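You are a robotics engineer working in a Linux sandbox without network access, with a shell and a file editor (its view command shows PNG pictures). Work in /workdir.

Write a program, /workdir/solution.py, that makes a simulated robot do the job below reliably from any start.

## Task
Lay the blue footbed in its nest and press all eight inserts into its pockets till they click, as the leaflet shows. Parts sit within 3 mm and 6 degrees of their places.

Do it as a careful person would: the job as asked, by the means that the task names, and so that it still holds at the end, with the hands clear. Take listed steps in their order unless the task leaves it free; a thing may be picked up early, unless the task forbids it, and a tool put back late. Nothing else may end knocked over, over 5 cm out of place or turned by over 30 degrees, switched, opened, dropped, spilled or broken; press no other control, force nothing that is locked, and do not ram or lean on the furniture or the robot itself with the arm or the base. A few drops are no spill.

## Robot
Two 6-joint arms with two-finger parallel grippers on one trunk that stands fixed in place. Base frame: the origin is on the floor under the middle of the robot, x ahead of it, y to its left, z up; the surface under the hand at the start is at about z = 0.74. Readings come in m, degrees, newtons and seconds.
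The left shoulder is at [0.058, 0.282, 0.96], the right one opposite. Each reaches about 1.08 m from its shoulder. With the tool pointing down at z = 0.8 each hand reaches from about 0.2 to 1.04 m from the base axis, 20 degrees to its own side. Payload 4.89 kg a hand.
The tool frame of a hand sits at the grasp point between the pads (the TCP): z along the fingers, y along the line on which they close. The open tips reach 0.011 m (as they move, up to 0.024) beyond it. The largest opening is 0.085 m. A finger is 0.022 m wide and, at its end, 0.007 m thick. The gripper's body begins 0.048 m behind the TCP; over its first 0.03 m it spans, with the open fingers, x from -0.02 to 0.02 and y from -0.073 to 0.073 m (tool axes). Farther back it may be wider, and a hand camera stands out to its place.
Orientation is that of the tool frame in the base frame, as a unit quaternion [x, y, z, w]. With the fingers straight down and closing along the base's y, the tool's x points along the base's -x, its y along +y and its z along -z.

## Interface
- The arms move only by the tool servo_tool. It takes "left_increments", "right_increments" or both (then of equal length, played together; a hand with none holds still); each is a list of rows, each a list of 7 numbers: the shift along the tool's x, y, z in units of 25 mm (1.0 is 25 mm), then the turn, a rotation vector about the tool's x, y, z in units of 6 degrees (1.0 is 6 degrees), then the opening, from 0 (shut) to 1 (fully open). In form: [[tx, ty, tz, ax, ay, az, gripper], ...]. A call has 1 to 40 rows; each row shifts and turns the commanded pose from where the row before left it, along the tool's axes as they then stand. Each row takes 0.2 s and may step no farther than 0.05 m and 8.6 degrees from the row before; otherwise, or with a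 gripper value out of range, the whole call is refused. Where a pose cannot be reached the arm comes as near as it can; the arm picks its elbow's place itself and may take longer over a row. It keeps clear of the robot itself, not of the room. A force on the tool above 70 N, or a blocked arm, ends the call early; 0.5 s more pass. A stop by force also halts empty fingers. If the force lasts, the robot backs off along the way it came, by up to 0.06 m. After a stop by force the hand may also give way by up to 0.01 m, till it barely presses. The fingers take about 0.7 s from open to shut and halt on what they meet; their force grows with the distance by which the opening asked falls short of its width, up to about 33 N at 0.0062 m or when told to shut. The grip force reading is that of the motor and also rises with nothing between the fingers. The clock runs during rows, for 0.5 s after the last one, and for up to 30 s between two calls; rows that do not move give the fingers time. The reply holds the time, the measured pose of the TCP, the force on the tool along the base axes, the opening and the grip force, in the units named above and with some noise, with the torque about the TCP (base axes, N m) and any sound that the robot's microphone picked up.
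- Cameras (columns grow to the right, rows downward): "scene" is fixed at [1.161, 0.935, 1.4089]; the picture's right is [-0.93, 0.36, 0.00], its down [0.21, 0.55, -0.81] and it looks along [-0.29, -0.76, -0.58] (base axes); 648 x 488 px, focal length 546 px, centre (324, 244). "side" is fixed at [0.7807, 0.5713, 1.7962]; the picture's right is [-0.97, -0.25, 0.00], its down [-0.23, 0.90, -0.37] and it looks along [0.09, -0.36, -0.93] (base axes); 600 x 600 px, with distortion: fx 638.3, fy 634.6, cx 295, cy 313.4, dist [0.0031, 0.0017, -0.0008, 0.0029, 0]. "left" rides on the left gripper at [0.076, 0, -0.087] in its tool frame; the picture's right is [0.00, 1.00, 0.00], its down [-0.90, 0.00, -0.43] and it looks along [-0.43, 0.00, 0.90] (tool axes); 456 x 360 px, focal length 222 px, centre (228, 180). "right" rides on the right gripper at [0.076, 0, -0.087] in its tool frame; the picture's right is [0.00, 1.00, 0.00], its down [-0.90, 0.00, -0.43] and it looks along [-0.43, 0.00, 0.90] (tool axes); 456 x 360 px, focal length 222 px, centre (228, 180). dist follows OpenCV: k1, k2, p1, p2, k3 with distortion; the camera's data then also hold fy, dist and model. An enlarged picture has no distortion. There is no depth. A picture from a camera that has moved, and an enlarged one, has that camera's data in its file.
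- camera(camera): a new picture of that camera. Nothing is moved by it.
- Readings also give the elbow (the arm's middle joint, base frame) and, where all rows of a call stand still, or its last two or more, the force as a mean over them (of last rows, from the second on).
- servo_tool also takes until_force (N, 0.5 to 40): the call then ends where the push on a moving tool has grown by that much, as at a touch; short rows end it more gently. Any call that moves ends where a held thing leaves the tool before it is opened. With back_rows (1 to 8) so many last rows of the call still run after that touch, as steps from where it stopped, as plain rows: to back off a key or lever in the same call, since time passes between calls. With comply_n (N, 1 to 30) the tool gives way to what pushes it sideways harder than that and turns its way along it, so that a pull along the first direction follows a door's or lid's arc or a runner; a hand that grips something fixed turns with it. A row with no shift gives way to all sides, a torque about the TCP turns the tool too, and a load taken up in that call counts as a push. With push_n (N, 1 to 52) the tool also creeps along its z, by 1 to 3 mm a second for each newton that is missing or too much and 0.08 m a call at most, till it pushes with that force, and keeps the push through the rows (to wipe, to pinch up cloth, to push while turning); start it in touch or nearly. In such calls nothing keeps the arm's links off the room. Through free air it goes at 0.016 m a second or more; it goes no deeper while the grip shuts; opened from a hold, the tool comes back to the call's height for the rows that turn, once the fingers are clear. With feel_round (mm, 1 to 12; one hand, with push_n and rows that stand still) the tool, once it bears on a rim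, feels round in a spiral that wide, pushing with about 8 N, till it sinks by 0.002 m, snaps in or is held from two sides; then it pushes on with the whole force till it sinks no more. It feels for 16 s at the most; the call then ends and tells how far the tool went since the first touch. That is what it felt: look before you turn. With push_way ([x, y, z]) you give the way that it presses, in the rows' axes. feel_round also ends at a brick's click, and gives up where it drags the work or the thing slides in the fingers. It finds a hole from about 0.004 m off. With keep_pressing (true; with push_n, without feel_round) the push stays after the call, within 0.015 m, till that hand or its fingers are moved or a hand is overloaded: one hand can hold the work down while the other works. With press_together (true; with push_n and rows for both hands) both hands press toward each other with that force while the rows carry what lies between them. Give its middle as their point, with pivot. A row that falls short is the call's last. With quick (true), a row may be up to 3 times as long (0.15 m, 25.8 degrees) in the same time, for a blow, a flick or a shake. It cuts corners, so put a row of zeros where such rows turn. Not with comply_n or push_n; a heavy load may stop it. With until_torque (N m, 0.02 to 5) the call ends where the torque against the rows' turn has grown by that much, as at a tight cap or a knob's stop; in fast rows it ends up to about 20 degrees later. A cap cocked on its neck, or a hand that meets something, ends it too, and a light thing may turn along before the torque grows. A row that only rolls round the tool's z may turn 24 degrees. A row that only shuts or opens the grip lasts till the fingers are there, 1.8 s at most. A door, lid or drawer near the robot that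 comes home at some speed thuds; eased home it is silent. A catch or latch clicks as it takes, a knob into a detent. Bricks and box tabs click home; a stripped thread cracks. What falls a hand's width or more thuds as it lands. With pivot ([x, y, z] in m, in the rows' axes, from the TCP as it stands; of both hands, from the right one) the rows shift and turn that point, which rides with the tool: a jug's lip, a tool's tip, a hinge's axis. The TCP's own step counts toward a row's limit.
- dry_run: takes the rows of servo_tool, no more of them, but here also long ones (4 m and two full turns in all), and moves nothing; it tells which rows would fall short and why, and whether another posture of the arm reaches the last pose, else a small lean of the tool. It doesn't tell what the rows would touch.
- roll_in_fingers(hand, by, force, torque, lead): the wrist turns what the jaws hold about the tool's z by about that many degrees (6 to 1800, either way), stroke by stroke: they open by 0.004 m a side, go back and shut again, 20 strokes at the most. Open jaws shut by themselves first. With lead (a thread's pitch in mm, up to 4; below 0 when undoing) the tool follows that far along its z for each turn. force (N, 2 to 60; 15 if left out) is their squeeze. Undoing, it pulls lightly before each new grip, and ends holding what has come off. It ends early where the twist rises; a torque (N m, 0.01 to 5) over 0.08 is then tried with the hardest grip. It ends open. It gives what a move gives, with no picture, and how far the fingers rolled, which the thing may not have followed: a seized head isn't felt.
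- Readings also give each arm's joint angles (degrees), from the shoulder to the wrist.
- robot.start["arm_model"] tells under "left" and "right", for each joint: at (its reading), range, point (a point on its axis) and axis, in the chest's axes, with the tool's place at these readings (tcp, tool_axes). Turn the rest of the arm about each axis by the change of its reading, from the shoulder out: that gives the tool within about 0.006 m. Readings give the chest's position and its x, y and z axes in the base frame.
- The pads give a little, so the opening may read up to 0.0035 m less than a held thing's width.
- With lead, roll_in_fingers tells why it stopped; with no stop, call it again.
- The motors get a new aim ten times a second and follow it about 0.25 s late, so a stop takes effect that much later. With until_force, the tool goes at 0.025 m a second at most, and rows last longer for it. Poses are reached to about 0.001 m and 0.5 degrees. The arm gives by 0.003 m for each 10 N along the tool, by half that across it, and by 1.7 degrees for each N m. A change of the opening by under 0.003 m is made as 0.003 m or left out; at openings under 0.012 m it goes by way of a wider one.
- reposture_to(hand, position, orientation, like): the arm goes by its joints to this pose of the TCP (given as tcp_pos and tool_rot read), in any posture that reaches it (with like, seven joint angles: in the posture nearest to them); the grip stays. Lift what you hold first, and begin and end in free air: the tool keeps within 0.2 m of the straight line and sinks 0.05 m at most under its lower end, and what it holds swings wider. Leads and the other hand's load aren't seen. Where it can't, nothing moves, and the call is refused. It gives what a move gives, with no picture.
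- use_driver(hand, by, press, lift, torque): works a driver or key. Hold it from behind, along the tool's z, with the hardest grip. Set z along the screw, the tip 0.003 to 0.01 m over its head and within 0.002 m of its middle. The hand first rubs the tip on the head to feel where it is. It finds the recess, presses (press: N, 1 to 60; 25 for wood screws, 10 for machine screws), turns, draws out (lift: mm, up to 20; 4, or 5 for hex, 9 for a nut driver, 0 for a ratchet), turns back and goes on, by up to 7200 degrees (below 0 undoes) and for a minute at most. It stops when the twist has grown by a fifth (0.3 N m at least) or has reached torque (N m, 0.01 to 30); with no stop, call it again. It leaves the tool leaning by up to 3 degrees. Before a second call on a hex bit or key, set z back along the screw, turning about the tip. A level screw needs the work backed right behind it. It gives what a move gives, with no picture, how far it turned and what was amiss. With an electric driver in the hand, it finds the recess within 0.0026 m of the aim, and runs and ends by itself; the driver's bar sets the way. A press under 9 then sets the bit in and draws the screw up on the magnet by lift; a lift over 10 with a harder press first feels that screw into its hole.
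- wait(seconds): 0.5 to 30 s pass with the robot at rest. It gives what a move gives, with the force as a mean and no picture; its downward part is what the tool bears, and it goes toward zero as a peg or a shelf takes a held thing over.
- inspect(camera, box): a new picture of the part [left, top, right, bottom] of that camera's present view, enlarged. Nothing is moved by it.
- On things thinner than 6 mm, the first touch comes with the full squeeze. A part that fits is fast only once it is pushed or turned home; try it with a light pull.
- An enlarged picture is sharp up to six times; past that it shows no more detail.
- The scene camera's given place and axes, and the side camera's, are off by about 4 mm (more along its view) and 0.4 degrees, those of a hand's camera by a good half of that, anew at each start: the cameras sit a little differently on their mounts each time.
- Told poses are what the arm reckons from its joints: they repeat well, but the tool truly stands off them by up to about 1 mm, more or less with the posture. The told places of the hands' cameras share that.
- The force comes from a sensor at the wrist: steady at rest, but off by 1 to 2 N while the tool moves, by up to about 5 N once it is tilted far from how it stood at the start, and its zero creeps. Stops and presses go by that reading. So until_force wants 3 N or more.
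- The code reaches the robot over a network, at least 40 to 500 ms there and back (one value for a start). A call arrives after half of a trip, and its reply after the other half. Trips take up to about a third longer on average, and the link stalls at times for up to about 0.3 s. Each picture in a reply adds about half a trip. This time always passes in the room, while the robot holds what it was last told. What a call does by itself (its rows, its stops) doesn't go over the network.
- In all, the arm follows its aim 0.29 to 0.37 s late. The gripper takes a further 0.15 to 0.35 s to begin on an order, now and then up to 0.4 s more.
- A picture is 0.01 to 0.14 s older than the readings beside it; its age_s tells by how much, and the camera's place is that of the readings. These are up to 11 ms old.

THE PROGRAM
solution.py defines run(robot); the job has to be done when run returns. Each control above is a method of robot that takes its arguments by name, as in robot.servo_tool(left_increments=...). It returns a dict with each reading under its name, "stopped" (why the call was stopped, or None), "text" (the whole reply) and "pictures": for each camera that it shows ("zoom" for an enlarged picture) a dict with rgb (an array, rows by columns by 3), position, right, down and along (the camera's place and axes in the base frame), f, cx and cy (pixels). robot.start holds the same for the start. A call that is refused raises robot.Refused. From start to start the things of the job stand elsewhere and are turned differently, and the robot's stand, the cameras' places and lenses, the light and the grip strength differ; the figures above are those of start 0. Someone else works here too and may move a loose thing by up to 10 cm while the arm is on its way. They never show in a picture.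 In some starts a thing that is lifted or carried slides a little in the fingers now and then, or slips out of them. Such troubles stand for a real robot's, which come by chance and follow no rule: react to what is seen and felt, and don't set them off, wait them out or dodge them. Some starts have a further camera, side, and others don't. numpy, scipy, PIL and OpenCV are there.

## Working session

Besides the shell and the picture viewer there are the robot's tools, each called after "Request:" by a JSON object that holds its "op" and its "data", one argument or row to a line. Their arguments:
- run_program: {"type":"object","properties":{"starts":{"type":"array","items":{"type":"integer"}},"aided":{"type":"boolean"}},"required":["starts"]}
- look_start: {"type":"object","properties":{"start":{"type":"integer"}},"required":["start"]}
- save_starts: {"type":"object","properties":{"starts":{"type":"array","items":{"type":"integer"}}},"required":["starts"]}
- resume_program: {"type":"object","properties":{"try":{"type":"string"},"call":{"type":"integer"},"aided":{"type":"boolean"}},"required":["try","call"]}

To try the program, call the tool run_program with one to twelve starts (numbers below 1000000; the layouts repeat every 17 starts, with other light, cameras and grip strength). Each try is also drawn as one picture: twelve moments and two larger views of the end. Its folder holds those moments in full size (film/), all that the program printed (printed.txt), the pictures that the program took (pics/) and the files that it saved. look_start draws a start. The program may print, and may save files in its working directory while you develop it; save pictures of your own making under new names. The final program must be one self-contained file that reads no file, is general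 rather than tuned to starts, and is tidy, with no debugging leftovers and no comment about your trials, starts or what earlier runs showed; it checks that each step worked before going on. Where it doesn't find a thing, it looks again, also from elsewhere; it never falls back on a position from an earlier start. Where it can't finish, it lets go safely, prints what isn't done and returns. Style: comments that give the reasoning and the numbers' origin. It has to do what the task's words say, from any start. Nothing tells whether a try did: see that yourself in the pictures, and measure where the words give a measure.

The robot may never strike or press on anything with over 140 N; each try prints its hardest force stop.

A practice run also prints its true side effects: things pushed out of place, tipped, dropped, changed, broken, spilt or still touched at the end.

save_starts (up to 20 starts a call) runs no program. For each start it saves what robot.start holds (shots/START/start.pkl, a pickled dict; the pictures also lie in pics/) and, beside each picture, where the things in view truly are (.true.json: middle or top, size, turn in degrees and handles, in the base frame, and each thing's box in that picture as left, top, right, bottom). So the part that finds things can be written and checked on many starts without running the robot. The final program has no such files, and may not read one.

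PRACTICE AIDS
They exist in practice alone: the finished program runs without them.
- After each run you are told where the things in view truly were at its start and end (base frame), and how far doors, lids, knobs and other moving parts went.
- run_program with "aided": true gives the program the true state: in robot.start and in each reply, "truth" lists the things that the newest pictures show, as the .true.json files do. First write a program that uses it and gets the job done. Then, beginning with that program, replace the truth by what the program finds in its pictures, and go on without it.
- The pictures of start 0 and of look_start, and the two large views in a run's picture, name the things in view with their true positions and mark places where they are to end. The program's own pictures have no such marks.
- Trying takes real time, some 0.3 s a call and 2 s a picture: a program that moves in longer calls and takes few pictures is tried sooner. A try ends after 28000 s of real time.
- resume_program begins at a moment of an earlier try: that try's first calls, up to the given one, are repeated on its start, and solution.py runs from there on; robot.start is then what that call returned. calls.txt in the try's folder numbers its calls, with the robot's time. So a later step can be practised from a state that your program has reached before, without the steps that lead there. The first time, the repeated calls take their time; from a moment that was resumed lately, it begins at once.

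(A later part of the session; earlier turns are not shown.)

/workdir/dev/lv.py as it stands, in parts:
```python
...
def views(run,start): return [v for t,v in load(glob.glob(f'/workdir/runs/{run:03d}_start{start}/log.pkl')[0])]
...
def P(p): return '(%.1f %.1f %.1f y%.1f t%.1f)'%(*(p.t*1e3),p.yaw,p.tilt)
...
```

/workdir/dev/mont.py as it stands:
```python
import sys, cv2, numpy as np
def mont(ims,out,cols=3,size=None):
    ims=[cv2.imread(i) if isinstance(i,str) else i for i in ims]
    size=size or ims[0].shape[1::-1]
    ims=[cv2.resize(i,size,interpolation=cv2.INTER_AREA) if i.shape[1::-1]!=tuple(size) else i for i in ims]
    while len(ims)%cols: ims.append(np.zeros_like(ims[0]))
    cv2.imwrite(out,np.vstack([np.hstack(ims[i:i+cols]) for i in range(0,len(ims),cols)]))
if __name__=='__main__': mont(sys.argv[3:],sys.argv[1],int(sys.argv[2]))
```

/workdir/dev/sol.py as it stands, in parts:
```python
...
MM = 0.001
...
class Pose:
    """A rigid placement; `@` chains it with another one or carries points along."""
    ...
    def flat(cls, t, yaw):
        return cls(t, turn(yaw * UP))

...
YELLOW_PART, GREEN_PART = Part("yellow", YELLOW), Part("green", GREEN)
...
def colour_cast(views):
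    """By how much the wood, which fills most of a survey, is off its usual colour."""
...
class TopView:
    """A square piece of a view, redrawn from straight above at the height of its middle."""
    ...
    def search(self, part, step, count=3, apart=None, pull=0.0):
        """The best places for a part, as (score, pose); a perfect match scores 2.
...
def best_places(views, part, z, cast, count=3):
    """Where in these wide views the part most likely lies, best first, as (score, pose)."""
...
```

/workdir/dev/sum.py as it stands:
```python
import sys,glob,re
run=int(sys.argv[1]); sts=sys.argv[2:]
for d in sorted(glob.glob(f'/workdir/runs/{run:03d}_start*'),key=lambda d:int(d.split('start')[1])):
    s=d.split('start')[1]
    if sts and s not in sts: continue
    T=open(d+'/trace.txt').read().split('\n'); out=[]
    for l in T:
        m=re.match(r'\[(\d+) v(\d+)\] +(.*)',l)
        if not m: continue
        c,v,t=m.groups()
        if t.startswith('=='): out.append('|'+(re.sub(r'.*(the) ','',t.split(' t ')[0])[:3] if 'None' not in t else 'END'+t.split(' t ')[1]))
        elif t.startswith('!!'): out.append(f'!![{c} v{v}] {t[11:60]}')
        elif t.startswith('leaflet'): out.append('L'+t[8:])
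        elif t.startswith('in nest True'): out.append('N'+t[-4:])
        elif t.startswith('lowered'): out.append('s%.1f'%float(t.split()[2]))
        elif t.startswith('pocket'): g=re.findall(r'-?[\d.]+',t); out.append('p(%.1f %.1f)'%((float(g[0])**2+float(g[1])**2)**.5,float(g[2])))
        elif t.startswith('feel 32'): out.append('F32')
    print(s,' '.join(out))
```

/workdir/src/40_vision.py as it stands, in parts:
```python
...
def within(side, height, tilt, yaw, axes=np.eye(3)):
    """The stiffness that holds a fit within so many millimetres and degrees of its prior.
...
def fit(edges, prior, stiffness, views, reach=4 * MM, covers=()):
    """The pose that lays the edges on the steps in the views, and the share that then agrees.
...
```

```bash
cd /workdir && python3 dev/sum.py 25; for d in runs/025_*; do echo -n "$(grep -c 'heard: snap' $d/trace.txt) "; done; echo; grep -n "== press in the yellow" runs/025_start204/trace.txt | head -3; awk '/== press in the yellow/{f=1} f' runs/025_start204/trace.txt | head -90 | cut -c1-220
```

```text
200 |nes L0.84 L0.85 |foo s2.2 |foo s0.7 |foo N0.94 |hee s3.0 s0.2 p(0.1 1.2) |hee s-0.1 p(0.2 1.1) |fir s1.0 p(0.3 1.0) |sec s0.8 p(0.1 1.2) |yel s-0.6 p(0.3 1.4) |gre s0.3 p(0.4 1.3) |pin s0.3 p(0.1 1.2) |pur s1.0 p(0.7 1.7) |foo N0.93 |END477.1
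201 |nes L0.80 L0.85 |foo s1.8 |foo s4.8 s0.9 |foo N0.97 |hee s-0.1 p(0.1 1.2) |hee s4.2 p(0.2 1.1) |fir s0.7 p(0.5 3.4) F32 |sec s0.0 p(0.7 2.7) F32 |yel s-0.3 p(0.3 1.3) |gre s2.9 s-0.0 p(0.4 1.1) |pin s0.7 p(0.1 1.2) |pur s0.8 p(0.3 1.3) |foo N0.96 |END555.6
202 |nes L0.84 L0.84 |foo s1.4 |foo s0.8 |foo N0.90 |hee s0.1 p(0.2 1.4) |hee s0.7 p(0.3 1.3) |fir s0.0 p(1.0 2.2) |sec s0.1 p(1.6 2.4) F32 |yel s0.5 p(0.4 1.4) |gre !![186 v54] the move was cut short (stopped in row 16 (left h |foo N0.82 |gre s0.2 p(0.6 1.4) |pin s0.1 p(0.3 1.4) |pur s-0.3 p(0.9 2.7) |foo N0.89 |END550.3
203 |nes L0.84 L0.85 |foo s8.1 |foo s0.7 |foo N0.78 |hee s-0.0 p(0.2 1.1) |hee s0.9 p(0.1 1.1) |fir s-1.0 |fir s1.9 p(0.2 0.8) |sec s-0.5 p(0.7 2.3) |yel s0.2 p(0.3 1.0) |gre s2.3 p(0.2 0.8) |pin s0.1 p(0.4 0.8) |pur s1.0 p(0.5 1.0) |foo N0.79 |END633.5
204 |nes L0.75 L0.82 |foo s1.3 |foo s1.0 |foo N0.88 |hee s0.3 p(0.1 1.5) |hee s-0.1 p(0.1 1.2) |fir !![109 v35] it is no longer where it was seen |foo N0.89 |fir s-0.3 p(0.5 2.2) |sec s-0.0 p(0.1 1.4) |yel !![176 v55] the move was cut short (stopped in row 19 (left h |foo N0.90 |yel s4.2 s3.4 s4.0 s3.8 p(1.5 5.3) F32 !![221 v69] it didn't click |foo N0.89 |yel !![233 v75] it is no longer where it was seen |foo N0.86 |yel p(1.3 0.0) !![245 v81] it is no longer where it was seen |foo N0.92 |yel p(1.6 0.0) !![257 v87] it is no longer where it was seen |foo N0.89 |yel p(1.5 0.0) !![269 v93] it is no longer where it was seen |foo N0.88 |yel p(1.7 0.0) !![281 v99] it is no longer where it was seen |foo N0.89 |yel p(1.4 0.0) !![293 v105] it is no longer where it was seen |foo N0.90 |yel p(1.6 0.0) !![305 v111] it is no longer where it was seen |foo N0.88 |yel p(1.6 0.0) !![317 v117] it is no longer where it was seen |foo N0.92 |yel p(1.7 0.0) !![329 v123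] it is no longer where it was seen |foo N0.88 |yel p(1.8 0.0) !![341 v129] it is no longer where it was seen |foo N0.88 |yel p(1.3 0.0) s8.9 |yel !![376 v140] the footbed is no longer where it was |foo s1.0 !![388 v143] it doesn't seem to lie in its nest |foo !![393 v145] it doesn't seem to lie in its nest |foo !![398 v147] it doesn't seem to lie in its nest |foo s1.2 |foo N0.91 |yel s0.4 p(0.6 2.8) |gre s-0.6 p(0.2 1.7) |pin s-0.1 p(0.5 1.7) |pur s0.1 p(0.7 2.7) |foo N0.92 |END1313.5
205 |nes L0.86 L0.83 |foo s2.2 |foo s0.8 |foo N0.87 |hee s0.6 p(0.3 1.4) |hee s0.4 p(0.2 1.2) |fir s-0.0 p(0.9 2.4) |sec s0.3 p(0.2 1.3) |yel s1.1 p(0.4 1.7) |gre s0.8 p(0.2 1.5) |pin s0.9 p(0.3 1.4) |pur s0.3 p(0.7 1.6) |foo N0.87 |END458.6
206 |nes L0.84 L0.84 |foo s0.3 |foo s1.3 |foo N0.91 |hee s0.8 s0.6 s-0.0 p(0.2 1.3) |hee s0.1 p(0.4 1.1) |fir s1.5 p(0.4 1.3) |sec s1.4 p(0.4 4.3) |yel !![164 v50] it is no longer where it was seen |foo N0.92 |yel s-0.7 p(0.3 1.6) |gre s2.3 p(0.8 3.7) !![215 v65] it isn't down in its pocket |foo N0.92 |gre p(0.3 0.0) F32 |pin s-0.7 p(0.3 1.4) |pur s-0.2 p(0.3 1.4) |foo N0.93 |END558.6
207 |nes L0.81 L0.82 |foo s8.9 |foo s0.8 |foo N0.94 |hee s-0.3 p(0.2 1.3) |hee s0.8 p(0.3 1.3) |fir s0.4 p(0.3 1.2) |sec s0.2 p(0.3 1.2) |yel s0.2 p(0.5 2.4) |gre s1.5 p(0.1 1.3) |pin s0.5 p(0.2 1.3) |pur s-0.2 p(0.1 1.5) |foo N0.94 |END460.0
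208 |nes L0.68 !![20 v9] the views of the nest don't agree |nes L0.59 L0.63 |foo s1.4 |foo !![67 v24] its place in the fingers can't be made out |foo s2.2 s1.2 |foo N0.88 |hee s-0.3 p(0.2 1.2) |hee s0.8 p(0.2 1.2) |fir s3.0 s2.0 p(1.7 4.1) |sec s0.9 p(0.4 1.1) |yel s-0.3 p(0.2 1.4) |gre !![223 v67] the move was cut short (stopped in row 6 (left ha |foo N0.86 |gre s1.1 p(0.1 1.6) |pin s0.1 p(0.2 1.4) |pur s1.2 p(0.6 1.7) |foo N0.87 |END579.5
209 |nes L0.87 L0.81 |foo s1.9 |foo s1.2 |foo N0.88 |hee s-0.1 p(0.5 2.2) |hee !![86 v29] it is no longer where it was seen |foo N0.90 |hee s0.2 p(0.3 1.2) |fir s1.3 p(0.3 1.6) |sec s0.0 p(0.3 1.6) |yel s2.4 p(0.6 1.9) |gre s1.4 |gre s0.3 p(0.6 1.8) |pin s-0.7 p(0.6 1.5) |pur s0.1 p(0.1 1.7) |foo N0.91 |END527.5
210 |nes L0.82 L0.84 |foo s3.5 |foo s1.0 |foo N0.91 |hee !![69 v23] the move was cut short (stopped in row 16 (left h |foo N0.92 |hee s-0.2 p(0.3 1.5) |hee s1.2 p(0.2 1.2) |fir s1.7 p(0.3 1.3) |sec s0.8 p(0.2 1.4) |yel s0.6 p(0.8 2.5) |gre s6.4 |gre !![215 v65] the fingers closed on nothing |foo N0.95 |gre !![230 v71] a finger met something on the way down |foo N0.91 |gre s0.5 p(1.4 3.9) |pin s-0.3 p(0.4 1.5) |pur s-0.5 p(1.4 2.6) |foo N0.91 |END611.9
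211 |nes L0.79 !![20 v9] the views of the nest don't agree |nes L0.71 L0.83 |foo s1.7 |foo s1.3 |foo N0.86 |hee s2.0 p(1.1 4.5) |hee s-0.3 p(0.5 2.0) |fir s-0.1 p(0.6 1.5) |sec s-0.2 p(0.3 1.4) |yel s0.8 p(0.4 1.8) |gre s-0.3 p(0.3 2.0) |pin s0.3 p(0.3 1.6) |pur s-0.2 p(0.5 3.4) |foo N0.88 |END584.8
8 8 8 8 8 8 8 8 8 8 8 8 
124:[163 v51] == press in the yellow ball cushion t 393.9
137:[181 v57] == press in the yellow ball cushion t 439.2
174:[226 v71] == press in the yellow ball cushion t 544.7
[163 v51] == press in the yellow ball cushion t 393.9
[164 v51]   astray d(2.36 -1.09 -1.48 | 0.3 -0.2 0.5)
[169 v54]  exact yellow (811.9 12.5 756.6 y-141.2 t0.7) YELLOW_PART  0.94
[169 v54]  levelled d(-0.04 -0.01 -0.16 | 0.5 0.5 0.1) 0.92
[173 v55]   feel 4 False d(-0.54 -0.17 0.06 | 0.1 0.1 -0.3) F[-0.5, -0.3, 1.2] op 55.9 gf 0.1
[174 v55]   jaws 40.8 F[-0.7, -0.2, 1.6] op 44.9 gf 13.3 d(-0.44 -0.17 0.36 | 0.1 0.1 -0.3)
[175 v55]  took d(-0.25 0.10 0.06 | -0.0 -0.0 0.1) 0.87 F[-0.4, -0.1, -0.3] op 44.9 gf 12.8
[176 v55]    text: stopped in row 19 (left hand): the held thing left the tool; the commanded pose is now the measured one
[176 v55] !! SETBACK the move was cut short (stopped in row 19 (left hand): the held thing left the tool; the commanded pose is now the measured one)
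[176 v55] == lay the footbed in its nest t 428.4
[181 v57]  exact blue (911.3 234.4 760.6 y100.2 t0.3) FOOTBED  0.79
[181 v57]  levelled d(0.02 -0.02 -0.15 | 0.1 0.3 0.0) 0.79
[181 v57]  in nest True d(-0.07 0.82 0.25 | -0.0 -0.0 0.2) 0.90
[181 v57] == press in the yellow ball cushion t 439.2
[186 v60]  exact yellow (925.2 287.4 759.4 y100.1 t4.5) YELLOW_PART top 0.69
[191 v63]  exact yellow (908.8 244.6 771.9 y-64.6 t3.3) YELLOW_PART  0.67
[191 v63]  not level
[195 v64]   feel 4 False d(0.19 0.17 0.48 | 0.1 -0.0 -0.1) F[-0.4, -0.9, 1.0] op 56.4 gf 0.2
[196 v64]   jaws 40.8 F[-0.4, -0.6, 1.0] op 44.9 gf 15.5 d(0.19 0.27 0.68 | 0.1 -0.0 -0.1)
[197 v64]  took d(0.48 0.01 -0.03 | -0.0 -0.0 0.1) 0.62 F[-0.1, -0.8, -0.1] op 44.9 gf 16.6
[199 v65]  in hand d(0.09 -0.07 0.03 | -0.0 1.0 -0.1) [0.61 0.61 0.65 0.66 0.63 0.63 0.6  0.6  0.71 0.71 0.67 0.69 0.68 0.6
 0.65 0.65 0.62 0.63 0.64 0.6 ] F[-0.6, -1.0, 0.5] op 44.9 gf 15.6
[199 v65]  bed d(-0.31 0.12 -0.00 | -0.0 -0.0 -0.0) 0.93
[201 v65]   feel 3.0 True d(0.46 -0.29 4.20 | 0.1 0.2 0.2) F[-0.4, -0.3, 1.4] op 46.1 gf 20.0
[201 v65]   lowered short 4.20 pre [-0.54  0.01  0.  ] goal (926.1 287.0 766.0 y100.2 t0.0)
[203 v66]  in hand d(0.02 -0.07 0.01 | -0.0 -0.2 0.2) [0.61 0.6  0.61 0.62 0.6  0.6  0.67 0.66 0.63 0.63 0.64 0.59 0.62 0.62
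 0.61] F[-0.3, 0.0, 0.3] op 46.1 gf 20.5
[203 v66]  bed d(0.16 0.15 -0.00 | -0.0 -0.0 -0.1) 0.92
[205 v66]   feel 3.0 True d(-0.06 0.12 3.39 | 0.3 -0.0 0.1) F[-0.6, 0.3, 1.6] op 46.1 gf 19.9
[205 v66]   lowered short 3.39 pre [-0.46  0.02  0.19] goal (925.7 287.0 766.0 y100.1 t0.0)
[207 v67]  in hand d(-0.12 -0.05 0.01 | -0.0 0.2 0.2) [0.63 0.63 0.64 0.64 0.63 0.63 0.67 0.66 0.62 0.67 0.67 0.57 0.64 0.65
 0.59] F[0.1, -0.3, 0.0] op 46.1 gf 20.5
[207 v67]  bed d(0.04 -0.30 0.00 | 0.0 -0.0 0.0) 0.93
[209 v67]   feel 3.0 True d(-0.25 0.05 3.98 | -0.1 -0.2 -0.1) F[0.0, -0.6, 1.7] op 46.1 gf 20.4
[209 v67]   lowered short 3.98 pre [-0.65 -0.45  0.38] goal (927.1 286.9 766.0 y100.2 t0.0)
[211 v68]  in hand d(0.10 -0.10 0.02 | 0.0 -0.1 0.3) [0.6  0.61 0.62 0.62 0.6  0.61 0.65 0.65 0.54 0.63 0.65 0.59 0.61 0.62
 0.61] F[-0.7, 0.0, -0.2] op 46.1 gf 20.5
[211 v68]  bed d(-0.08 -0.00 -0.00 | -0.0 -0.0 -0.1) 0.93
[213 v68]   feel 3.0 True d(-0.38 0.37 3.76 | 0.1 0.2 0.1) F[-0.6, -0.4, 1.6] op 46.1 gf 20.1
[213 v68]   lowered short 3.75 pre [-0.48  0.37 -0.34] goal (926.4 286.8 766.0 y100.1 t0.0)
[214 v68]   jaws 50.8 F[-0.7, -0.3, 0.7] op 51.2 gf 0.1 d(-0.38 0.27 -0.02 | 0.1 0.2 0.1)
[216 v69]  bed d(0.21 0.23 0.00 | 0.0 -0.0 0.0) 0.92
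[216 v69]  pocket True d(-1.54 0.17 5.31 | 0.2 -3.5 0.1)
[219 v69]   feel 18 True d(0.70 -0.03 15.70 | 0.0 -0.3 -0.2) F[-1.1, -0.7, 2.3] op 0.0 gf 34.7
[220 v69]   feel 32 False d(0.50 -0.03 13.70 | -0.0 -0.7 -0.4) F[-5.3, -0.4, 25.9] op 0.0 gf 34.3
[221 v69] !! SETBACK it didn't click
[221 v69] == lay the footbed in its nest t 535.8
[226 v71]  exact blue (911.3 234.8 760.8 y100.2 t0.1) FOOTBED  0.78
[226 v71]  levelled d(0.01 0.01 -0.34 | -0.0 0.1 -0.0) 0.78
[226 v71]  in nest True d(-0.60 0.42 0.24 | 0.0 -0.0 0.3) 0.89
[226 v71] == press in the yellow ball cushion t 544.7
[231 v74]  exact yellow (925.2 287.6 765.6 y-81.0 t0.7) YELLOW_PART top 0.97
[231 v74]  levelled d(-0.07 0.03 -2.11 | 0.1 0.7 0.0) 0.96
[231 v74]  plan 60 ('cost 15.7 w 45.8 bite 2.0', 'take', '(925.1 287.7 783.6 y-170.9 t0.0)', 'goal', '(800.0 260.0 748.5 y-80.9 t0.0)')
[233 v75] !! SETBACK it is no longer where it was seen
[233 v75] == lay the footbed in its nest t 570.1
[238 v77]  exact blue (911.2 234.8 760.8 y100.1 t0.3) FOOTBED  0.77
[238 v77]  levelled d(0.00 0.01 -0.31 | -0.0 0.3 -0.0) 0.76
[238 v77]  in nest True d(-0.79 -0.29 0.26 | 0.0 -0.0 0.4) 0.86
[238 v77] == press in the yellow ball cushion t 578.9
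[243 v80]  exact yellow (925.2 287.5 765.6 y-81.0 t0.7) YELLOW_PART top 0.97
[243 v80]  levelled d(-0.07 -0.01 -2.09 | 0.2 0.6 0.1) 0.95
[243 v80]  pocket False d(-1.33 0.13 0.00 | -0.0 0.0 178.9)
[243 v80]  plan 60 ('cost 15.8 w 40.2 bite 2.0', 'take', '(925.1 287.4 784.3 y99.0 t0.0)', 'goal', '(800.0 260.0 748.5 y-81.0 t0.0)')
[245 v81] !! SETBACK it is no longer where it was seen
[245 v81] == lay the footbed in its nest t 608.5
[249 v82]   astray d(-0.69 -1.18 -0.02 | 0.2 -0.2 -0.2)
[250 v83]  exact blue (911.4 234.5 760.6 y100.1 t0.3) FOOTBED  0.80
[250 v83]  levelled d(0.00 0.02 -0.09 | -0.0 0.3 0.0) 0.80
[250 v83]  in nest True d(-0.38 0.65 0.24 | -0.0 -0.0 0.3) 0.92
[250 v83] == press in the yellow ball cushion t 617.3
[255 v86]  exact yellow (925.3 287.8 765.4 y-81.0 t0.8) YELLOW_PART top 0.94
[255 v86]  levelled d(-0.04 0.09 -1.91 | 0.1 0.8 -0.0) 0.92
[255 v86]  pocket False d(-1.32 0.88 0.00 | -0.0 0.0 178.8)
[255 v86]  plan 60 ('cost 18.7 w 45.8 bite 2.0', 'take', '(925.3 287.9 783.6 y-171.0 t0.0)', 'goal', '(800.0 260.0 748.5 y-81.0 t0.0)')
[257 v87] !! SETBACK it is no longer where it was seen
[257 v87] == lay the footbed in its nest t 640.4
[262 v89]  exact blue (911.3 234.6 761.0 y100.1 t0.0) FOOTBED  0.78
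[262 v89]  levelled d(0.01 0.01 -0.50 | -0.0 -0.0 -0.0) 0.78
[262 v89]  in nest True d(-0.58 0.42 0.25 | 0.0 -0.0 0.3) 0.89
[262 v89] == press in the yellow ball cushion t 649.7
[267 v92]  exact yellow (925.3 287.7 765.2 y-80.9 t0.7) YELLOW_PART top 0.97
[267 v92]  levelled d(-0.09 0.05 -1.73 | 0.1 0.7 -0.0) 0.95
[267 v92]  pocket False d(-1.34 0.65 0.00 | -0.0 -0.0 178.9)
[267 v92]  plan 60 ('cost 18.8 w 40.2 bite 2.0', 'take', '(925.2 287.8 784.3 y99.1 t0.0)', 'goal', '(800.0 260.0 748.5 y-80.9 t0.0)')
[269 v93] !! SETBACK it is no longer where it was seen
[269 v93] == lay the footbed in its nest t 677.6
[274 v95]  exact blue (911.6 234.8 760.7 y100.1 t0.4) FOOTBED  0.76
[274 v95]  levelled d(0.00 0.01 -0.21 | -0.0 0.4 -0.0) 0.76
[274 v95]  in nest True d(-0.84 -0.32 0.27 | 0.0 -0.0 0.4) 0.88
```

```bash
cd /workdir && cat dev/lv.py
```

```text
from logs import *
from mont import mont
import glob
def views(run,start): return [v for t,v in load(glob.glob(f'/workdir/runs/{run:03d}_start{start}/log.pkl')[0])]
def bgr(v,g=1.3): return np.clip(v.rgb[...,::-1]*g,0,255).astype('uint8')
def P(p): return '(%.1f %.1f %.1f y%.1f t%.1f)'%(*(p.t*1e3),p.yaw,p.tilt)
if __name__=='__main__':
    V=views(int(sys.argv[1]),int(sys.argv[2])); idx=[int(a)-1 for a in sys.argv[3:]]
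    ims=[]
    for i in idx:
        im=bgr(V[i]).copy(); cv2.putText(im,'v%d'%(i+1),(4,16),0,.5,(0,255,255),1); ims.append(im)
    mont(ims,'/tmp/a.png',min(3,len(ims)),(456,360))
```

```bash
cd /workdir/dev && python3 lv.py 25 204 58 61 62 63 64 65 69 73 74
```

```text
(no output)
```

View /tmp/a.png

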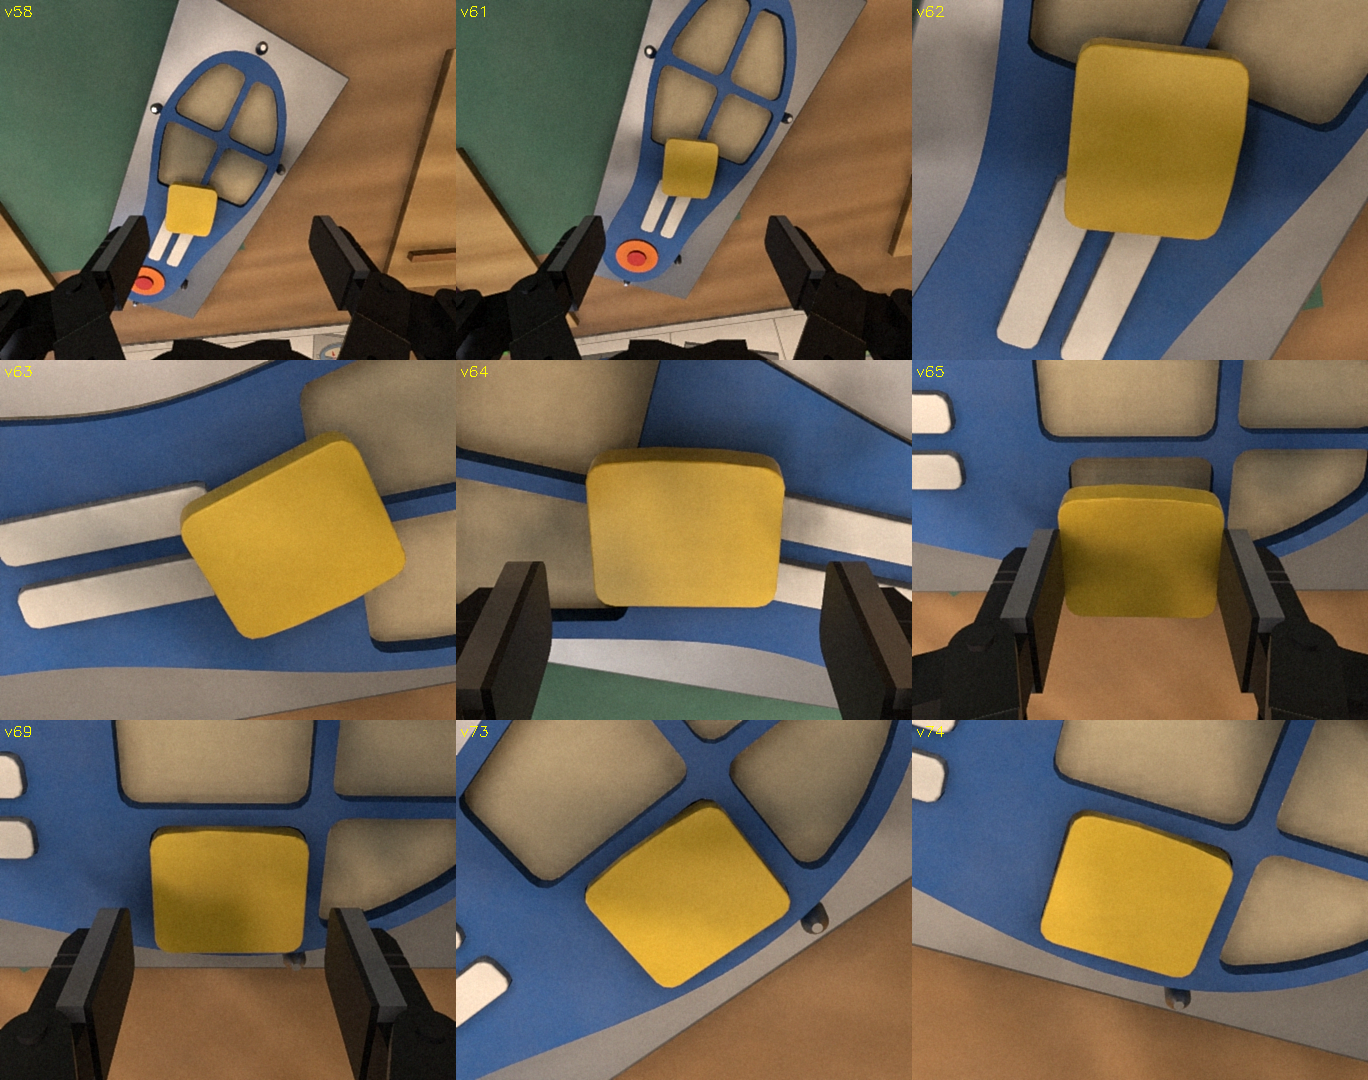

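```bash
cd /workdir/dev && cat logs.py && cat > t11.py <<'EOF'
from lv import *
V=views(25,204); vs=[V[61],V[62]]; cast=colour_cast(V[1:4]); part=YELLOW_PART
near=np.array([.9088,.2446,.768])
cell=.7*MM
for v in vs:
    print([(round(s,2),P(p)) for s,p in TopView(v,near,part.radius+.02,cell,cast).search(part,5,3,apart=20,pull=25)])
for yaw in (-64.6,115.4,25,-155):
  for e,n in((part.all_edges,'all'),(part.edges,'top')):
    for z in(.768,.772):
        p,s=fit(e,Pose.flat([.9088,.2446,z],yaw),within(10,5,15,20),vs,3.5*MM); print(yaw,n,z,P(p),round(s,2))
EOF
python3 t11.py
```

```text
import sys; sys.path.insert(0,'/workdir/dev')
from sol import *
import pickle
def load(path):
    out=[]
    for tag,d in pickle.load(open(path,'rb')):
        if 'rgb' not in d: out.append((tag,d)); continue
        v=View.__new__(View)
        for k,x in d.items(): setattr(v,k,Pose(*x) if isinstance(x,tuple) else x)
        v.tone=cv2.GaussianBlur(np.sqrt(v.rgb.astype(np.float32)+8),(0,0),0.8); out.append((tag,v))
    return out
def draw(v,pts,k=2,gain=1.5,shown=None):
    im=cv2.resize(np.clip(v.rgb[...,::-1]*gain,0,255).astype('uint8'),None,fx=k,fy=k,interpolation=cv2.INTER_CUBIC)
    u=(v.project(pts)+.5)*k-.5
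    for i,p in enumerate(u):
        if np.abs(p).max()<5000: cv2.circle(im,tuple(np.int32(p*16)),12,(255,255,255) if shown is None or shown[i] else (0,0,255),-1,cv2.LINE_AA,4)
    return im
def load8(s):
    L=pickle.load(open(f'/workdir/runs/008_start{s}/log.pkl','rb')); out=[]
    for l in L:
        if 'p' not in l: continue
        tool=Pose(l['p'],l['R']); c=tool.inverse()@told_camera(l); v=View(l,tool,l['opening'],c.t@c.R,Pose()); v.truth=l.get('truth'); out.append((l['tag'],v))
    return out,L[-1]['things']
KIND={'heel ring':0,'heel plug':1,'arch rib':2,'yellow ball cushion':4,'green ball cushion':5,'pink toe cushion':6,'purple toe cushion':7}
np.set_printoptions(suppress=True,precision=2,linewidth=160)
[(1.81, '(910.2 243.2 768.0 y115.0 t0.0)'), (1.77, '(909.5 243.2 768.0 y-65.0 t0.0)'), (1.21, '(910.2 248.1 768.0 y25.0 t0.0)')]
[(1.81, '(910.9 244.6 768.0 y115.0 t0.0)'), (1.77, '(910.2 244.6 768.0 y-65.0 t0.0)'), (1.24, '(908.8 246.7 768.0 y25.0 t0.0)')]
-64.6 all 0.768 (908.8 244.5 771.5 y-64.3 t3.6) 0.66
-64.6 all 0.772 (908.7 244.5 771.6 y-64.3 t3.6) 0.66
-64.6 top 0.768 (908.7 244.5 771.7 y-64.4 t3.5) 0.66
-64.6 top 0.772 (908.7 244.6 771.8 y-64.5 t3.4) 0.66
115.4 all 0.768 (909.1 244.7 771.6 y115.8 t3.9) 0.93
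115.4 all 0.772 (909.1 244.7 771.7 y115.8 t3.9) 0.93
115.4 top 0.768 (909.1 244.7 771.7 y115.9 t3.9) 0.93
115.4 top 0.772 (909.1 244.7 771.7 y115.9 t3.8) 0.93
25 all 0.768 (910.3 247.6 768.1 y24.9 t11.7) 0.46
25 all 0.772 (907.8 245.5 777.2 y15.0 t23.5) 0.25
25 top 0.768 (910.2 247.8 768.1 y25.3 t11.5) 0.49
25 top 0.772 (906.7 244.8 777.3 y18.9 t18.3) 0.33
-155 all 0.768 (910.2 247.8 768.3 y-155.1 t11.9) 0.46
-155 all 0.772 (907.6 244.7 776.2 y-163.9 t18.2) 0.29
-155 top 0.768 (910.2 247.8 768.5 y-155.1 t12.0) 0.47
-155 top 0.772 (906.6 245.0 777.0 y-162.0 t18.1) 0.36
```

```bash
cd /workdir/dev && cat > t11.py <<'EOF'
from lv import *
V=views(25,204); vs=[V[61],V[62]]; cast=colour_cast(V[1:4]); part=YELLOW_PART
cell=.7*MM
for s,p in best_places([V[57]],part,.754,cast,5): print(round(s,2),P(p))
near=best_places([V[57]],part,.754,cast,5)[0][1].t
print(near)
for near in (near,np.array([.9088,.2446,.754])):
  for v in vs:
    print([(round(s,2),P(p)) for s,p in TopView(v,near,part.radius+.02,cell,cast).search(part,5,3,apart=20,pull=25)])
EOF
python3 t11.py; grep -n "v140\]\|v13[0-9]\]\|v14[0-9]\]\|v15[0-2]\]" ../runs/025_start204/trace.txt | cut -c1-200
```

```text
1.27 (915.7 228.6 754.0 y-162.0 t0.0)
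0.9 (908.1 248.1 754.0 y-162.0 t0.0)
0.65 (871.4 330.3 754.0 y-90.0 t0.0)
0.61 (925.4 285.9 754.0 y180.0 t0.0)
0.58 (910.3 336.8 754.0 y-72.0 t0.0)
[0.92 0.23 0.75]
[(1.41, '(915.7 233.5 754.0 y-155.0 t0.0)'), (1.38, '(915.7 232.8 754.0 y25.0 t0.0)'), (1.06, '(915.7 236.3 754.0 y-65.0 t0.0)')]
[(1.38, '(919.2 240.5 754.0 y-155.0 t0.0)'), (1.36, '(919.2 239.8 754.0 y25.0 t0.0)'), (1.07, '(919.9 244.7 754.0 y-65.0 t0.0)')]
[(1.34, '(910.2 243.9 754.0 y25.0 t0.0)'), (1.33, '(910.2 244.6 754.0 y-155.0 t0.0)'), (1.03, '(910.9 241.1 754.0 y115.0 t0.0)')]
[(1.38, '(914.4 249.5 754.0 y25.0 t0.0)'), (1.34, '(913.7 250.2 754.0 y-150.0 t0.0)'), (0.99, '(913.0 246.0 754.0 y115.0 t0.0)')]
271:[346 v131]  exact blue (911.4 234.6 760.8 y100.1 t0.3) FOOTBED  0.76
272:[346 v131]  levelled d(0.02 -0.02 -0.32 | 0.0 0.3 0.0) 0.76
273:[346 v131]  in nest True d(-0.80 -0.31 0.29 | 0.0 -0.0 0.4) 0.88
274:[346 v131] == press in the yellow ball cushion t 904.8
275:[351 v134]  exact yellow (925.4 287.6 765.7 y-81.0 t0.6) YELLOW_PART top 0.97
276:[351 v134]  levelled d(-0.08 -0.01 -2.19 | 0.2 0.6 0.1) 0.95
277:[351 v134]  pocket False d(-1.27 0.43 0.00 | -0.0 0.0 178.9)
278:[351 v134]  plan 60 ('cost 30.7 w 45.8 bite 2.0', 'take', '(925.3 287.6 783.6 y-170.9 t0.0)', 'goal', '(800.0 260.0 748.5 y-80.9 t0.0)')
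279:[355 v135]   feel 4 False d(0.34 0.29 0.14 | -0.0 0.2 -0.1) F[0.1, -0.5, 1.6] op 50.8 gf 0.0
280:[357 v135]   jaws 37.8 F[-1.8, 1.6, 9.6] op 46.1 gf 33.7 d(0.64 0.79 5.34 | 0.0 -0.2 0.0)
281:[358 v135]  took d(0.58 -0.14 0.09 | 0.0 -0.0 0.1) 0.55 F[-0.3, -0.6, -0.4] op 46.1 gf 33.4
282:[361 v135]   feel 3.0 True d(0.16 -0.03 8.89 | -0.2 0.1 0.1) F[0.0, -0.5, 1.5] op 46.1 gf 34.2
283:[361 v135]   lowered short 8.89 pre [-0.14  0.17  0.69] goal (800.0 260.0 747.5 y-80.9 t0.0)
284:[362 v135]   jaws 48.3 F[-0.1, -0.6, 1.0] op 48.8 gf 0.1 d(0.16 -0.13 0.27 | -0.1 0.1 -0.1)
285:[363 v135] == press in the yellow ball cushion t 951.8
286:[368 v138]  exact yellow (799.8 259.8 757.2 y-81.1 t1.0) YELLOW_PART  0.83
287:[368 v138]  levelled d(0.14 0.01 -0.76 | -0.4 -0.9 -0.1) 0.80
288:[372 v139]   feel 4 False d(0.41 -0.09 -0.86 | -0.1 -0.0 0.3) F[-0.6, 0.1, 1.3] op 55.9 gf 0.1
289:[373 v139]   jaws 40.8 F[-0.1, -1.2, 2.9] op 46.1 gf 17.7 d(0.41 -0.19 -0.36 | -0.2 -0.2 -0.2)
290:[374 v139]  took d(-0.37 0.11 0.08 | -0.0 0.0 -0.1) 0.56 F[-0.6, -0.7, -0.4] op 46.1 gf 18.1
291:[376 v140]  in hand d(0.43 -0.04 -0.01 | -0.0 -1.5 -0.2) [0.65 0.64 0.75 0.76 0.79 0.79 0.72 0.71 0.67 0.86 0.86 0.84 0.88 0.87
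293:[376 v140] !! SETBACK the footbed is no longer where it was
294:[376 v140] == lay the footbed in its nest t 986.2
295:[379 v140]   feel 3.0 False d(-0.08 0.36 1.02 | -0.2 0.2 -0.0) F[-0.3, -0.9, 1.3] op 46.1 gf 18.9
296:[379 v140]   lowered short 1.01 pre [0.02 0.46 0.72] goal (799.6 259.9 755.5 y-81.3 t0.0)
297:[380 v140]   jaws 50.8 F[-0.4, -0.1, 1.3] op 51.2 gf 0.0 d(-0.08 0.26 1.02 | 0.2 0.0 -0.0)
298:[388 v143]  exact blue (942.1 328.0 771.2 y-100.3 t9.8) FOOTBED  0.86
299:[388 v143]  not level
300:[388 v143]  in nest False d(0.06 0.43 -10.77 | 7.9 -5.9 0.4) 0.06
301:[388 v143] !! SETBACK it doesn't seem to lie in its nest
302:[388 v143] == lay the footbed in its nest t 1015.5
303:[393 v145]  exact blue (942.0 328.2 771.6 y-100.3 t10.0) FOOTBED  0.86
304:[393 v145]  not level
305:[393 v145]  in nest False d(0.97 1.48 -11.15 | 7.9 -6.1 -0.0) 0.08
306:[393 v145] !! SETBACK it doesn't seem to lie in its nest
307:[393 v145] == lay the footbed in its nest t 1027.8
308:[398 v147]  exact blue (942.0 328.2 771.3 y-100.3 t10.0) FOOTBED  0.85
309:[398 v147]  not level
310:[398 v147]  in nest False d(-0.64 1.23 -10.88 | 8.0 -6.1 0.1) 0.09
311:[398 v147] !! SETBACK it doesn't seem to lie in its nest
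312:[398 v147] == lay the footbed in its nest t 1040.1
313:[403 v149]  exact blue (942.0 328.0 771.2 y-100.3 t9.8) FOOTBED  0.85
314:[403 v149]  not level
315:[403 v149]  in nest False d(-0.19 0.15 -10.76 | 7.9 -5.8 0.7) 0.07
316:[407 v150]   feel 4 False d(-0.49 0.09 0.45 | 0.2 -0.1 -0.0) F[-0.1, -1.3, 1.1] op 85.2 gf 0.0
317:[408 v150]   jaws 59.6 F[0.4, -0.8, 0.8] op 74.0 gf 43.2 d(-0.49 0.39 0.45 | -0.2 0.1 0.1)
318:[409 v150]  took d(-0.18 0.35 -0.06 | -0.1 0.1 -0.1) 0.90 F[0.1, -1.5, 0.2] op 74.8 gf 43.2
319:[411 v151]  in hand d(0.06 -0.02 -0.19 | -0.4 -0.0 0.1) [0.75 0.75 0.86 0.86 0.89 0.89 0.9  0.9  0.53 0.93 0.93 0.72 0.93 0.93
321:[411 v151]   markfit d(0.16 0.08 0.00 | -0.0 -0.0 0.1) 0.99
322:[413 v152]  in hand d(0.04 0.02 -0.09 | -0.3 -0.0 0.0) [0.73 0.73 0.9  0.9  0.91 0.91 0.89 0.89 0.53 0.91 0.91 0.71 0.92 0.92
324:[415 v152]   feel 3.0 False d(0.08 -0.02 1.21 | -0.0 0.2 -0.4) F[-0.2, -1.1, 2.7] op 74.8 gf 42.4
325:[415 v152]   lowered short 1.21 pre [-0.02 -0.02  0.01] goal (911.5 234.7 759.5 y100.3 t0.0)
326:[416 v152]   jaws 84.6 F[0.0, -1.3, 1.4] op 85.2 gf 0.1 d(-0.02 -0.12 0.01 | 0.1 0.3 0.2)
327:[417 v152] == lay the footbed in its nest t 1089.3
```

```bash
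cd /workdir && awk '/== press in the green/{f=1} /== press in the pink/{f=0} f' runs/025_start206/trace.txt | cut -c1-170; echo; awk '/== press in the green/{f=1} /== press in the pink/{f=0} f' runs/025_start210/trace.txt | cut -c1-170; echo; head -48 runs/025_start208/trace.txt | cut -c1-230
```

```text
[193 v59] == press in the green ball cushion t 400.3
[194 v59]   astray d(-0.32 -0.14 -1.78 | 0.1 -0.0 0.1)
[198 v62]  exact green (818.8 -144.9 754.6 y-84.0 t10.9) GREEN_PART  0.90
[198 v62]  not level
[202 v63]   feel 4 False d(0.82 -0.09 0.54 | -0.1 0.1 0.1) F[-0.9, 1.1, 1.7] op 64.4 gf 0.1
[203 v63]   jaws 48.8 F[-0.8, 0.5, 2.3] op 52.9 gf 13.8 d(0.82 -0.09 0.94 | -0.1 0.1 0.1)
[204 v63]  took d(0.53 0.15 0.01 | 0.0 0.0 0.0) 0.84 F[-0.4, 1.4, -0.2] op 52.9 gf 14.0
[206 v64]  in hand d(-0.74 -0.10 0.55 | -0.1 -0.2 -0.6) [0.68 0.68 0.8  0.8  0.82 0.82 0.78 0.78 0.71 0.73 0.38 0.83 0.83 0.44
 0.9  0.9  0.43 0.91 0.9  0.43] F[0.4, -1.5, 0.3] op 52.9 gf 14.6
[206 v64]  bed d(0.09 -0.19 -0.00 | 0.0 -0.0 -0.1) 0.88
[208 v64]   feel 3.0 True d(0.49 0.16 2.33 | 0.1 -0.1 -0.1) F[-0.3, -1.0, 1.0] op 54.1 gf 14.3
[208 v64]   lowered short 2.32 pre [0.69 0.26 0.33] goal (842.6 209.0 766.7 y165.8 t0.0)
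[209 v64]   jaws 58.8 F[0.1, -0.6, 0.4] op 59.2 gf 0.0 d(0.49 0.16 -0.07 | 0.1 -0.1 -0.1)
[211 v65]  bed d(0.14 -0.09 -0.00 | 0.0 -0.0 -0.0) 0.88
[211 v65]  pocket True d(0.32 0.77 3.69 | 6.1 -1.4 -0.8)
[214 v65]    text: heard: snap
[214 v65]   feel 18 True d(0.44 0.36 14.70 | 0.3 -0.2 0.1) F[-0.6, 0.5, 0.2] op 0.0 gf 20.1
[215 v65] !! SETBACK it isn't down in its pocket
[215 v65] == lay the footbed in its nest t 442.1
[220 v67]  exact blue (892.1 220.5 761.3 y165.8 t0.3) FOOTBED  0.85
[220 v67]  levelled d(0.01 -0.02 -0.29 | -0.3 0.1 -0.0) 0.85
[220 v67]  in nest True d(-1.66 0.31 0.20 | -0.0 0.0 0.4) 0.92
[220 v67] == press in the green ball cushion t 450.4
[225 v70]  exact green (842.8 209.3 764.2 y166.6 t0.3) GREEN_PART top 0.98
[225 v70]  levelled d(-0.02 0.02 -0.23 | 0.3 -0.0 0.0) 0.98
[225 v70]  pocket True d(-0.11 0.29 0.00 | -0.0 0.0 0.8)
[228 v70]   feel 18 True d(0.16 -0.08 12.20 | 0.0 0.0 -0.1) F[-1.0, -0.1, 4.1] op 0.0 gf 15.1
[229 v70]   feel 32 False d(0.16 -0.18 12.00 | 0.0 -0.1 -0.1) F[-6.5, 1.2, 24.4] op 0.0 gf 15.0

[188 v57] == press in the green ball cushion t 388.1
[193 v60]  exact green (786.4 -165.3 756.3 y138.2 t17.1) GREEN_PART  0.90
[193 v60]  not level
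[193 v60]  plan 60 ('cost 9.0 w 41.5 bite 4.5', 'take', '(785.2 -163.3 777.3 y142.5 t7.4)', 'goal', '(640.0 -100.0 748.8 y138.2 t0.0)')
[197 v61]   feel 4 False d(0.07 -0.07 -0.59 | 0.1 0.0 0.2) F[-0.1, 0.1, 1.0] op 52.1 gf 0.1
[198 v61]   jaws 36.5 F[0.0, 0.2, 1.0] op 39.9 gf 9.5 d(0.07 -0.07 -0.59 | 0.1 0.0 0.2)
[199 v61]  took d(-0.15 0.22 -0.02 | 0.0 0.0 -0.2) 0.93 F[0.3, -0.4, 0.4] op 39.9 gf 9.1
[202 v61]   feel 3.0 True d(0.06 -0.38 6.40 | 0.2 -0.0 -0.3) F[0.3, 0.9, 1.4] op 39.9 gf 9.1
[202 v61]   lowered short 6.38 pre [ 0.06  0.02 -0.7 ] goal (640.0 -100.0 747.8 y138.2 t0.0)
[203 v61]   jaws 46.5 F[0.5, 0.8, 0.6] op 46.5 gf 0.0 d(0.06 -0.38 0.06 | 0.2 -0.0 -0.3)
[204 v61] == press in the green ball cushion t 423.5
[209 v64]  exact green (639.5 -99.5 749.3 y138.1 t0.4) GREEN_PART  0.95
[209 v64]  levelled d(0.04 -0.03 -0.52 | -0.2 -0.4 -0.1) 0.94
[213 v65]   feel 4 False d(-0.00 -0.17 1.58 | 0.2 -0.2 0.1) F[-0.8, -0.3, 3.4] op 51.5 gf 0.2
[214 v65]   jaws 36.5 F[-0.2, -0.5, 7.7] op 37.0 gf 1.5 d(0.50 -0.37 4.48 | -0.3 -0.2 0.1)
[215 v65]   jaws 51.5 F[1.1, -0.4, 0.4] op 51.5 gf 0.0 d(0.50 -0.27 4.48 | -0.3 -0.1 0.1)
[215 v65] !! SETBACK the fingers closed on nothing
[215 v65] == lay the footbed in its nest t 441.9
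[217 v65]   astray d(1.52 -0.89 -3.33 | 0.2 0.1 -0.3)
[221 v67]  exact blue (879.1 218.9 760.9 y-80.0 t0.1) FOOTBED  0.86
[221 v67]  levelled d(-0.01 -0.03 -0.11 | 0.1 -0.0 0.0) 0.86
[221 v67]  in nest True d(-0.67 0.09 0.07 | -0.0 -0.0 0.5) 0.95
[221 v67] == press in the green ball cushion t 451.4
[226 v70]  exact green (638.6 -100.7 748.8 y135.7 t0.3) GREEN_PART  0.88
[226 v70]  levelled d(0.01 0.03 -0.05 | 0.3 -0.0 -0.0) 0.87
[230 v71]   feel 4 True d(0.05 -0.46 1.74 | 0.1 -0.0 0.2) F[0.4, -0.1, 1.7] op 51.2 gf 0.4
[230 v71] !! SETBACK a finger met something on the way down
[230 v71] == lay the footbed in its nest t 470.1
[235 v73]  exact blue (879.3 219.1 761.0 y-79.9 t0.1) FOOTBED  0.83
[235 v73]  levelled d(0.01 -0.03 -0.24 | 0.1 -0.0 0.0) 0.83
[235 v73]  in nest True d(-0.97 -0.01 0.12 | 0.0 -0.0 0.5) 0.91
[235 v73] == press in the green ball cushion t 478.5
[240 v76]  exact green (638.8 -100.6 748.8 y135.7 t0.7) GREEN_PART  0.96
[240 v76]  levelled d(-0.02 0.00 -0.06 | 0.6 -0.4 0.1) 0.95
[244 v77]   feel 4 False d(0.31 0.29 -1.38 | -0.0 0.2 -0.3) F[0.0, -1.5, 2.0] op 64.4 gf 0.0
[245 v77]   jaws 48.8 F[0.0, -1.2, 2.3] op 52.8 gf 11.9 d(0.41 0.39 -1.28 | -0.0 0.2 -0.3)
[246 v77]  took d(-0.12 -0.11 0.08 | -0.0 0.0 -0.0) 0.72 F[-0.6, -1.2, 1.0] op 52.8 gf 11.7
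[247 v77]   astray d(1.32 0.40 -0.93 | -0.0 0.1 -0.2)
[248 v78]  in hand d(-1.14 0.02 1.98 | -0.4 -0.5 -0.2) [0.65 0.65 0.78 0.78 0.79 0.79 0.71 0.71 0.74 0.74 0.34 0.78 0.79 0.43
 0.87 0.87 0.44 0.9  0.9  0.44] F[-0.1, 0.2, -0.1] op 52.8 gf 11.9
[248 v78]  bed d(1.03 0.32 0.00 | -0.0 -0.0 -0.1) 0.88
[250 v78]   feel 3.0 True d(0.29 -0.67 0.41 | 0.3 -0.3 0.3) F[0.5, 1.4, 1.8] op 54.1 gf 16.0
[250 v78]   lowered short 0.46 pre [ 0.29 -0.97  0.21] goal (911.0 179.3 768.2 y-80.0 t0.0)
[251 v78]   jaws 58.8 F[0.6, 1.1, 1.7] op 59.1 gf 0.0 d(0.29 -0.67 0.07 | 0.3 -0.3 0.3)
[253 v79]  bed d(-0.17 0.06 0.00 | -0.0 -0.0 -0.0) 0.91
[253 v79]  pocket True d(-1.28 -0.57 3.86 | -1.0 6.2 0.5)
[256 v79]    text: heard: snap
[256 v79]   feel 18 True d(0.31 -0.30 12.20 | 0.3 0.0 0.2) F[-0.4, 0.1, 4.2] op 0.0 gf 23.3

[1 v1] == find the nest t 0.0
[6 v3]   astray d(-0.10 0.70 -1.10 | 0.1 0.1 0.1)
[9 v5]  leaflet 0.68
[9 v5]  room {'leaflet': ['(995.4 151.4 742.4 y-134.5 t62.1)'], 'cloth': ['(592.6 -128.9 800.0 y0.0 t0.0)'], 'board': ['(694.7 69.2 748.0 y45.1 t0.0)']} 220
[11 v6]   markfit d(-0.72 1.42 6.96 | -0.0 -0.0 1.1) 0.96
[11 v6]  mark (859.0 286.0 759.0 y-134.9 t0.0)
[14 v6]   feel 3.0 True d(-0.10 -0.21 5.00 | -0.1 -0.2 -0.3) F[0.6, -0.1, -0.1] op 0.0 gf 23.4
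[20 v9]  calibrated (863.4 282.3 752.6 y-135.2 t0.0) d(63.49 5.95 6.29 | 0.8 -14.8 -0.0)
[20 v9] !! SETBACK the views of the nest don't agree
[20 v9] == find the nest t 42.5
[29 v13]  leaflet 0.59
[29 v13]  room {'leaflet': ['(995.4 148.0 742.1 y-134.7 t62.2)'], 'cloth': ['(589.9 -122.5 800.0 y0.0 t0.0)'], 'board': ['(1178.2 159.1 748.0 y48.5 t0.0)'], 'footbed': []} 222
[31 v14]   markfit d(-2.06 2.80 7.15 | -0.0 -0.0 1.7) 0.97
[31 v14]   markfit d(3.96 -4.31 1.43 | 0.0 0.0 -0.5) 0.60
[31 v14]   markfit d(-4.41 -3.99 0.98 | -0.0 -0.0 -2.3) 0.52
[31 v14]  mark (922.6 270.3 759.2 y-130.3 t0.0)
[32 v14]   astray d(0.49 1.19 0.36 | -0.0 -0.2 0.3)
[34 v14]   feel 3.0 True d(-0.31 -0.31 4.91 | 0.0 0.3 -0.2) F[0.1, 0.4, 0.9] op 0.0 gf 22.8
[40 v17]  calibrated (925.4 268.7 752.7 y-131.4 t0.0) d(-0.92 0.06 6.92 | 0.1 -0.4 1.1)
[40 v17]   markfit d(-0.00 -0.00 0.00 | -0.0 0.0 -0.0) 0.96
[40 v17]   markfit d(0.00 -0.00 0.01 | -0.0 -0.0 0.0) 0.94
[40 v17]   markfit d(-0.00 0.00 -0.01 | 0.0 -0.0 0.0) 0.96
[40 v17]  leaflet 0.63
[40 v17]  room {'leaflet': ['(997.7 143.3 739.3 y-135.6 t62.0)'], 'cloth': ['(590.7 -119.4 800.1 y0.0 t0.0)'], 'board': ['(1173.2 149.0 748.1 y47.6 t0.0)'], 'footbed': []} 223
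[40 v17] == lay the footbed in its nest t 88.5
[44 v19]  exact blue (1117.7 470.2 765.1 y-57.5 t0.3) FOOTBED  0.87
[44 v19]  levelled d(-0.03 0.18 -0.07 | -0.2 -0.2 -0.3) 0.86
[44 v19]  in nest False d(-4.06 -1.44 -4.12 | 0.0 -0.0 0.1) 0.45
[44 v19]  plan 30 ('cost 13.3 w 18.4 bite 4.7', 'take', '(1052.8 581.1 785.3 y-147.8 t32.0)', 'goal', '(840.0 500.0 749.1 y-57.8 t0.0)')
[48 v20]   feel 4 False d(-0.04 0.07 0.28 | 0.2 -0.0 0.2) F[2.4, 2.2, 0.7] op 33.5 gf 0.0
[49 v20]   jaws 0.0 F[2.4, 2.0, 0.2] op 16.0 gf 33.0 d(0.06 0.07 0.48 | 0.1 -0.2 0.2)
[50 v20]  took d(-2.79 0.05 -0.07 | -0.0 0.1 -0.2) 0.90 F[2.3, 2.3, -0.5] op 13.2 gf 33.1
[53 v20]   feel 3.0 True d(-0.16 -0.14 0.89 | -0.1 -0.2 0.1) F[2.2, 2.0, 0.8] op 13.2 gf 33.2
[53 v20]   lowered short 1.41 pre [-0.16 -0.64 -0.11] goal (840.0 500.0 748.1 y-57.8 t0.0)
[54 v20]   jaws 25.9 F[2.4, 2.2, 0.5] op 26.0 gf 0.2 d(-0.16 -0.04 0.03 | -0.1 -0.2 0.1)
[55 v20] == lay the footbed in its nest t 135.5
[56 v20]   astray d(-0.95 0.05 0.95 | -0.2 -0.2 0.2)
[59 v22]  exact blue (837.4 500.8 748.7 y-59.2 t0.3) FOOTBED  0.91
[59 v22]  levelled d(0.08 -0.12 0.34 | 0.3 -0.1 0.1) 0.91
[59 v22]  in nest False d(0.37 -0.62 12.01 | -0.0 -0.0 0.3) 0.04
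[63 v23]   feel 4 False d(0.69 0.64 0.98 | 0.2 0.1 0.1) F[0.2, 0.0, 0.4] op 85.3 gf 0.0
[64 v23]   jaws 59.6 F[2.3, 0.1, 3.6] op 62.5 gf 8.9 d(0.79 0.14 3.18 | 0.2 -0.1 0.0)
[65 v23]  took d(-2.07 0.69 -0.13 | 0.1 0.0 0.0) 0.93 F[0.1, -0.1, -0.9] op 62.0 gf 4.2
[66 v23]   astray d(-0.71 1.41 0.70 | 0.3 -0.0 -1.2)
[67 v24] !! SETBACK its place in the fingers can't be made out
[67 v24] == lay the footbed in its nest t 162.2
[68 v24]   astray d(-2.96 -2.26 -1.18 | -0.4 0.1 1.2)
[71 v24]   feel 3.0 True d(0.44 0.64 2.20 | 0.1 -0.2 -0.4) F[0.7, 0.1, 0.1] op 61.2 gf 6.4
```

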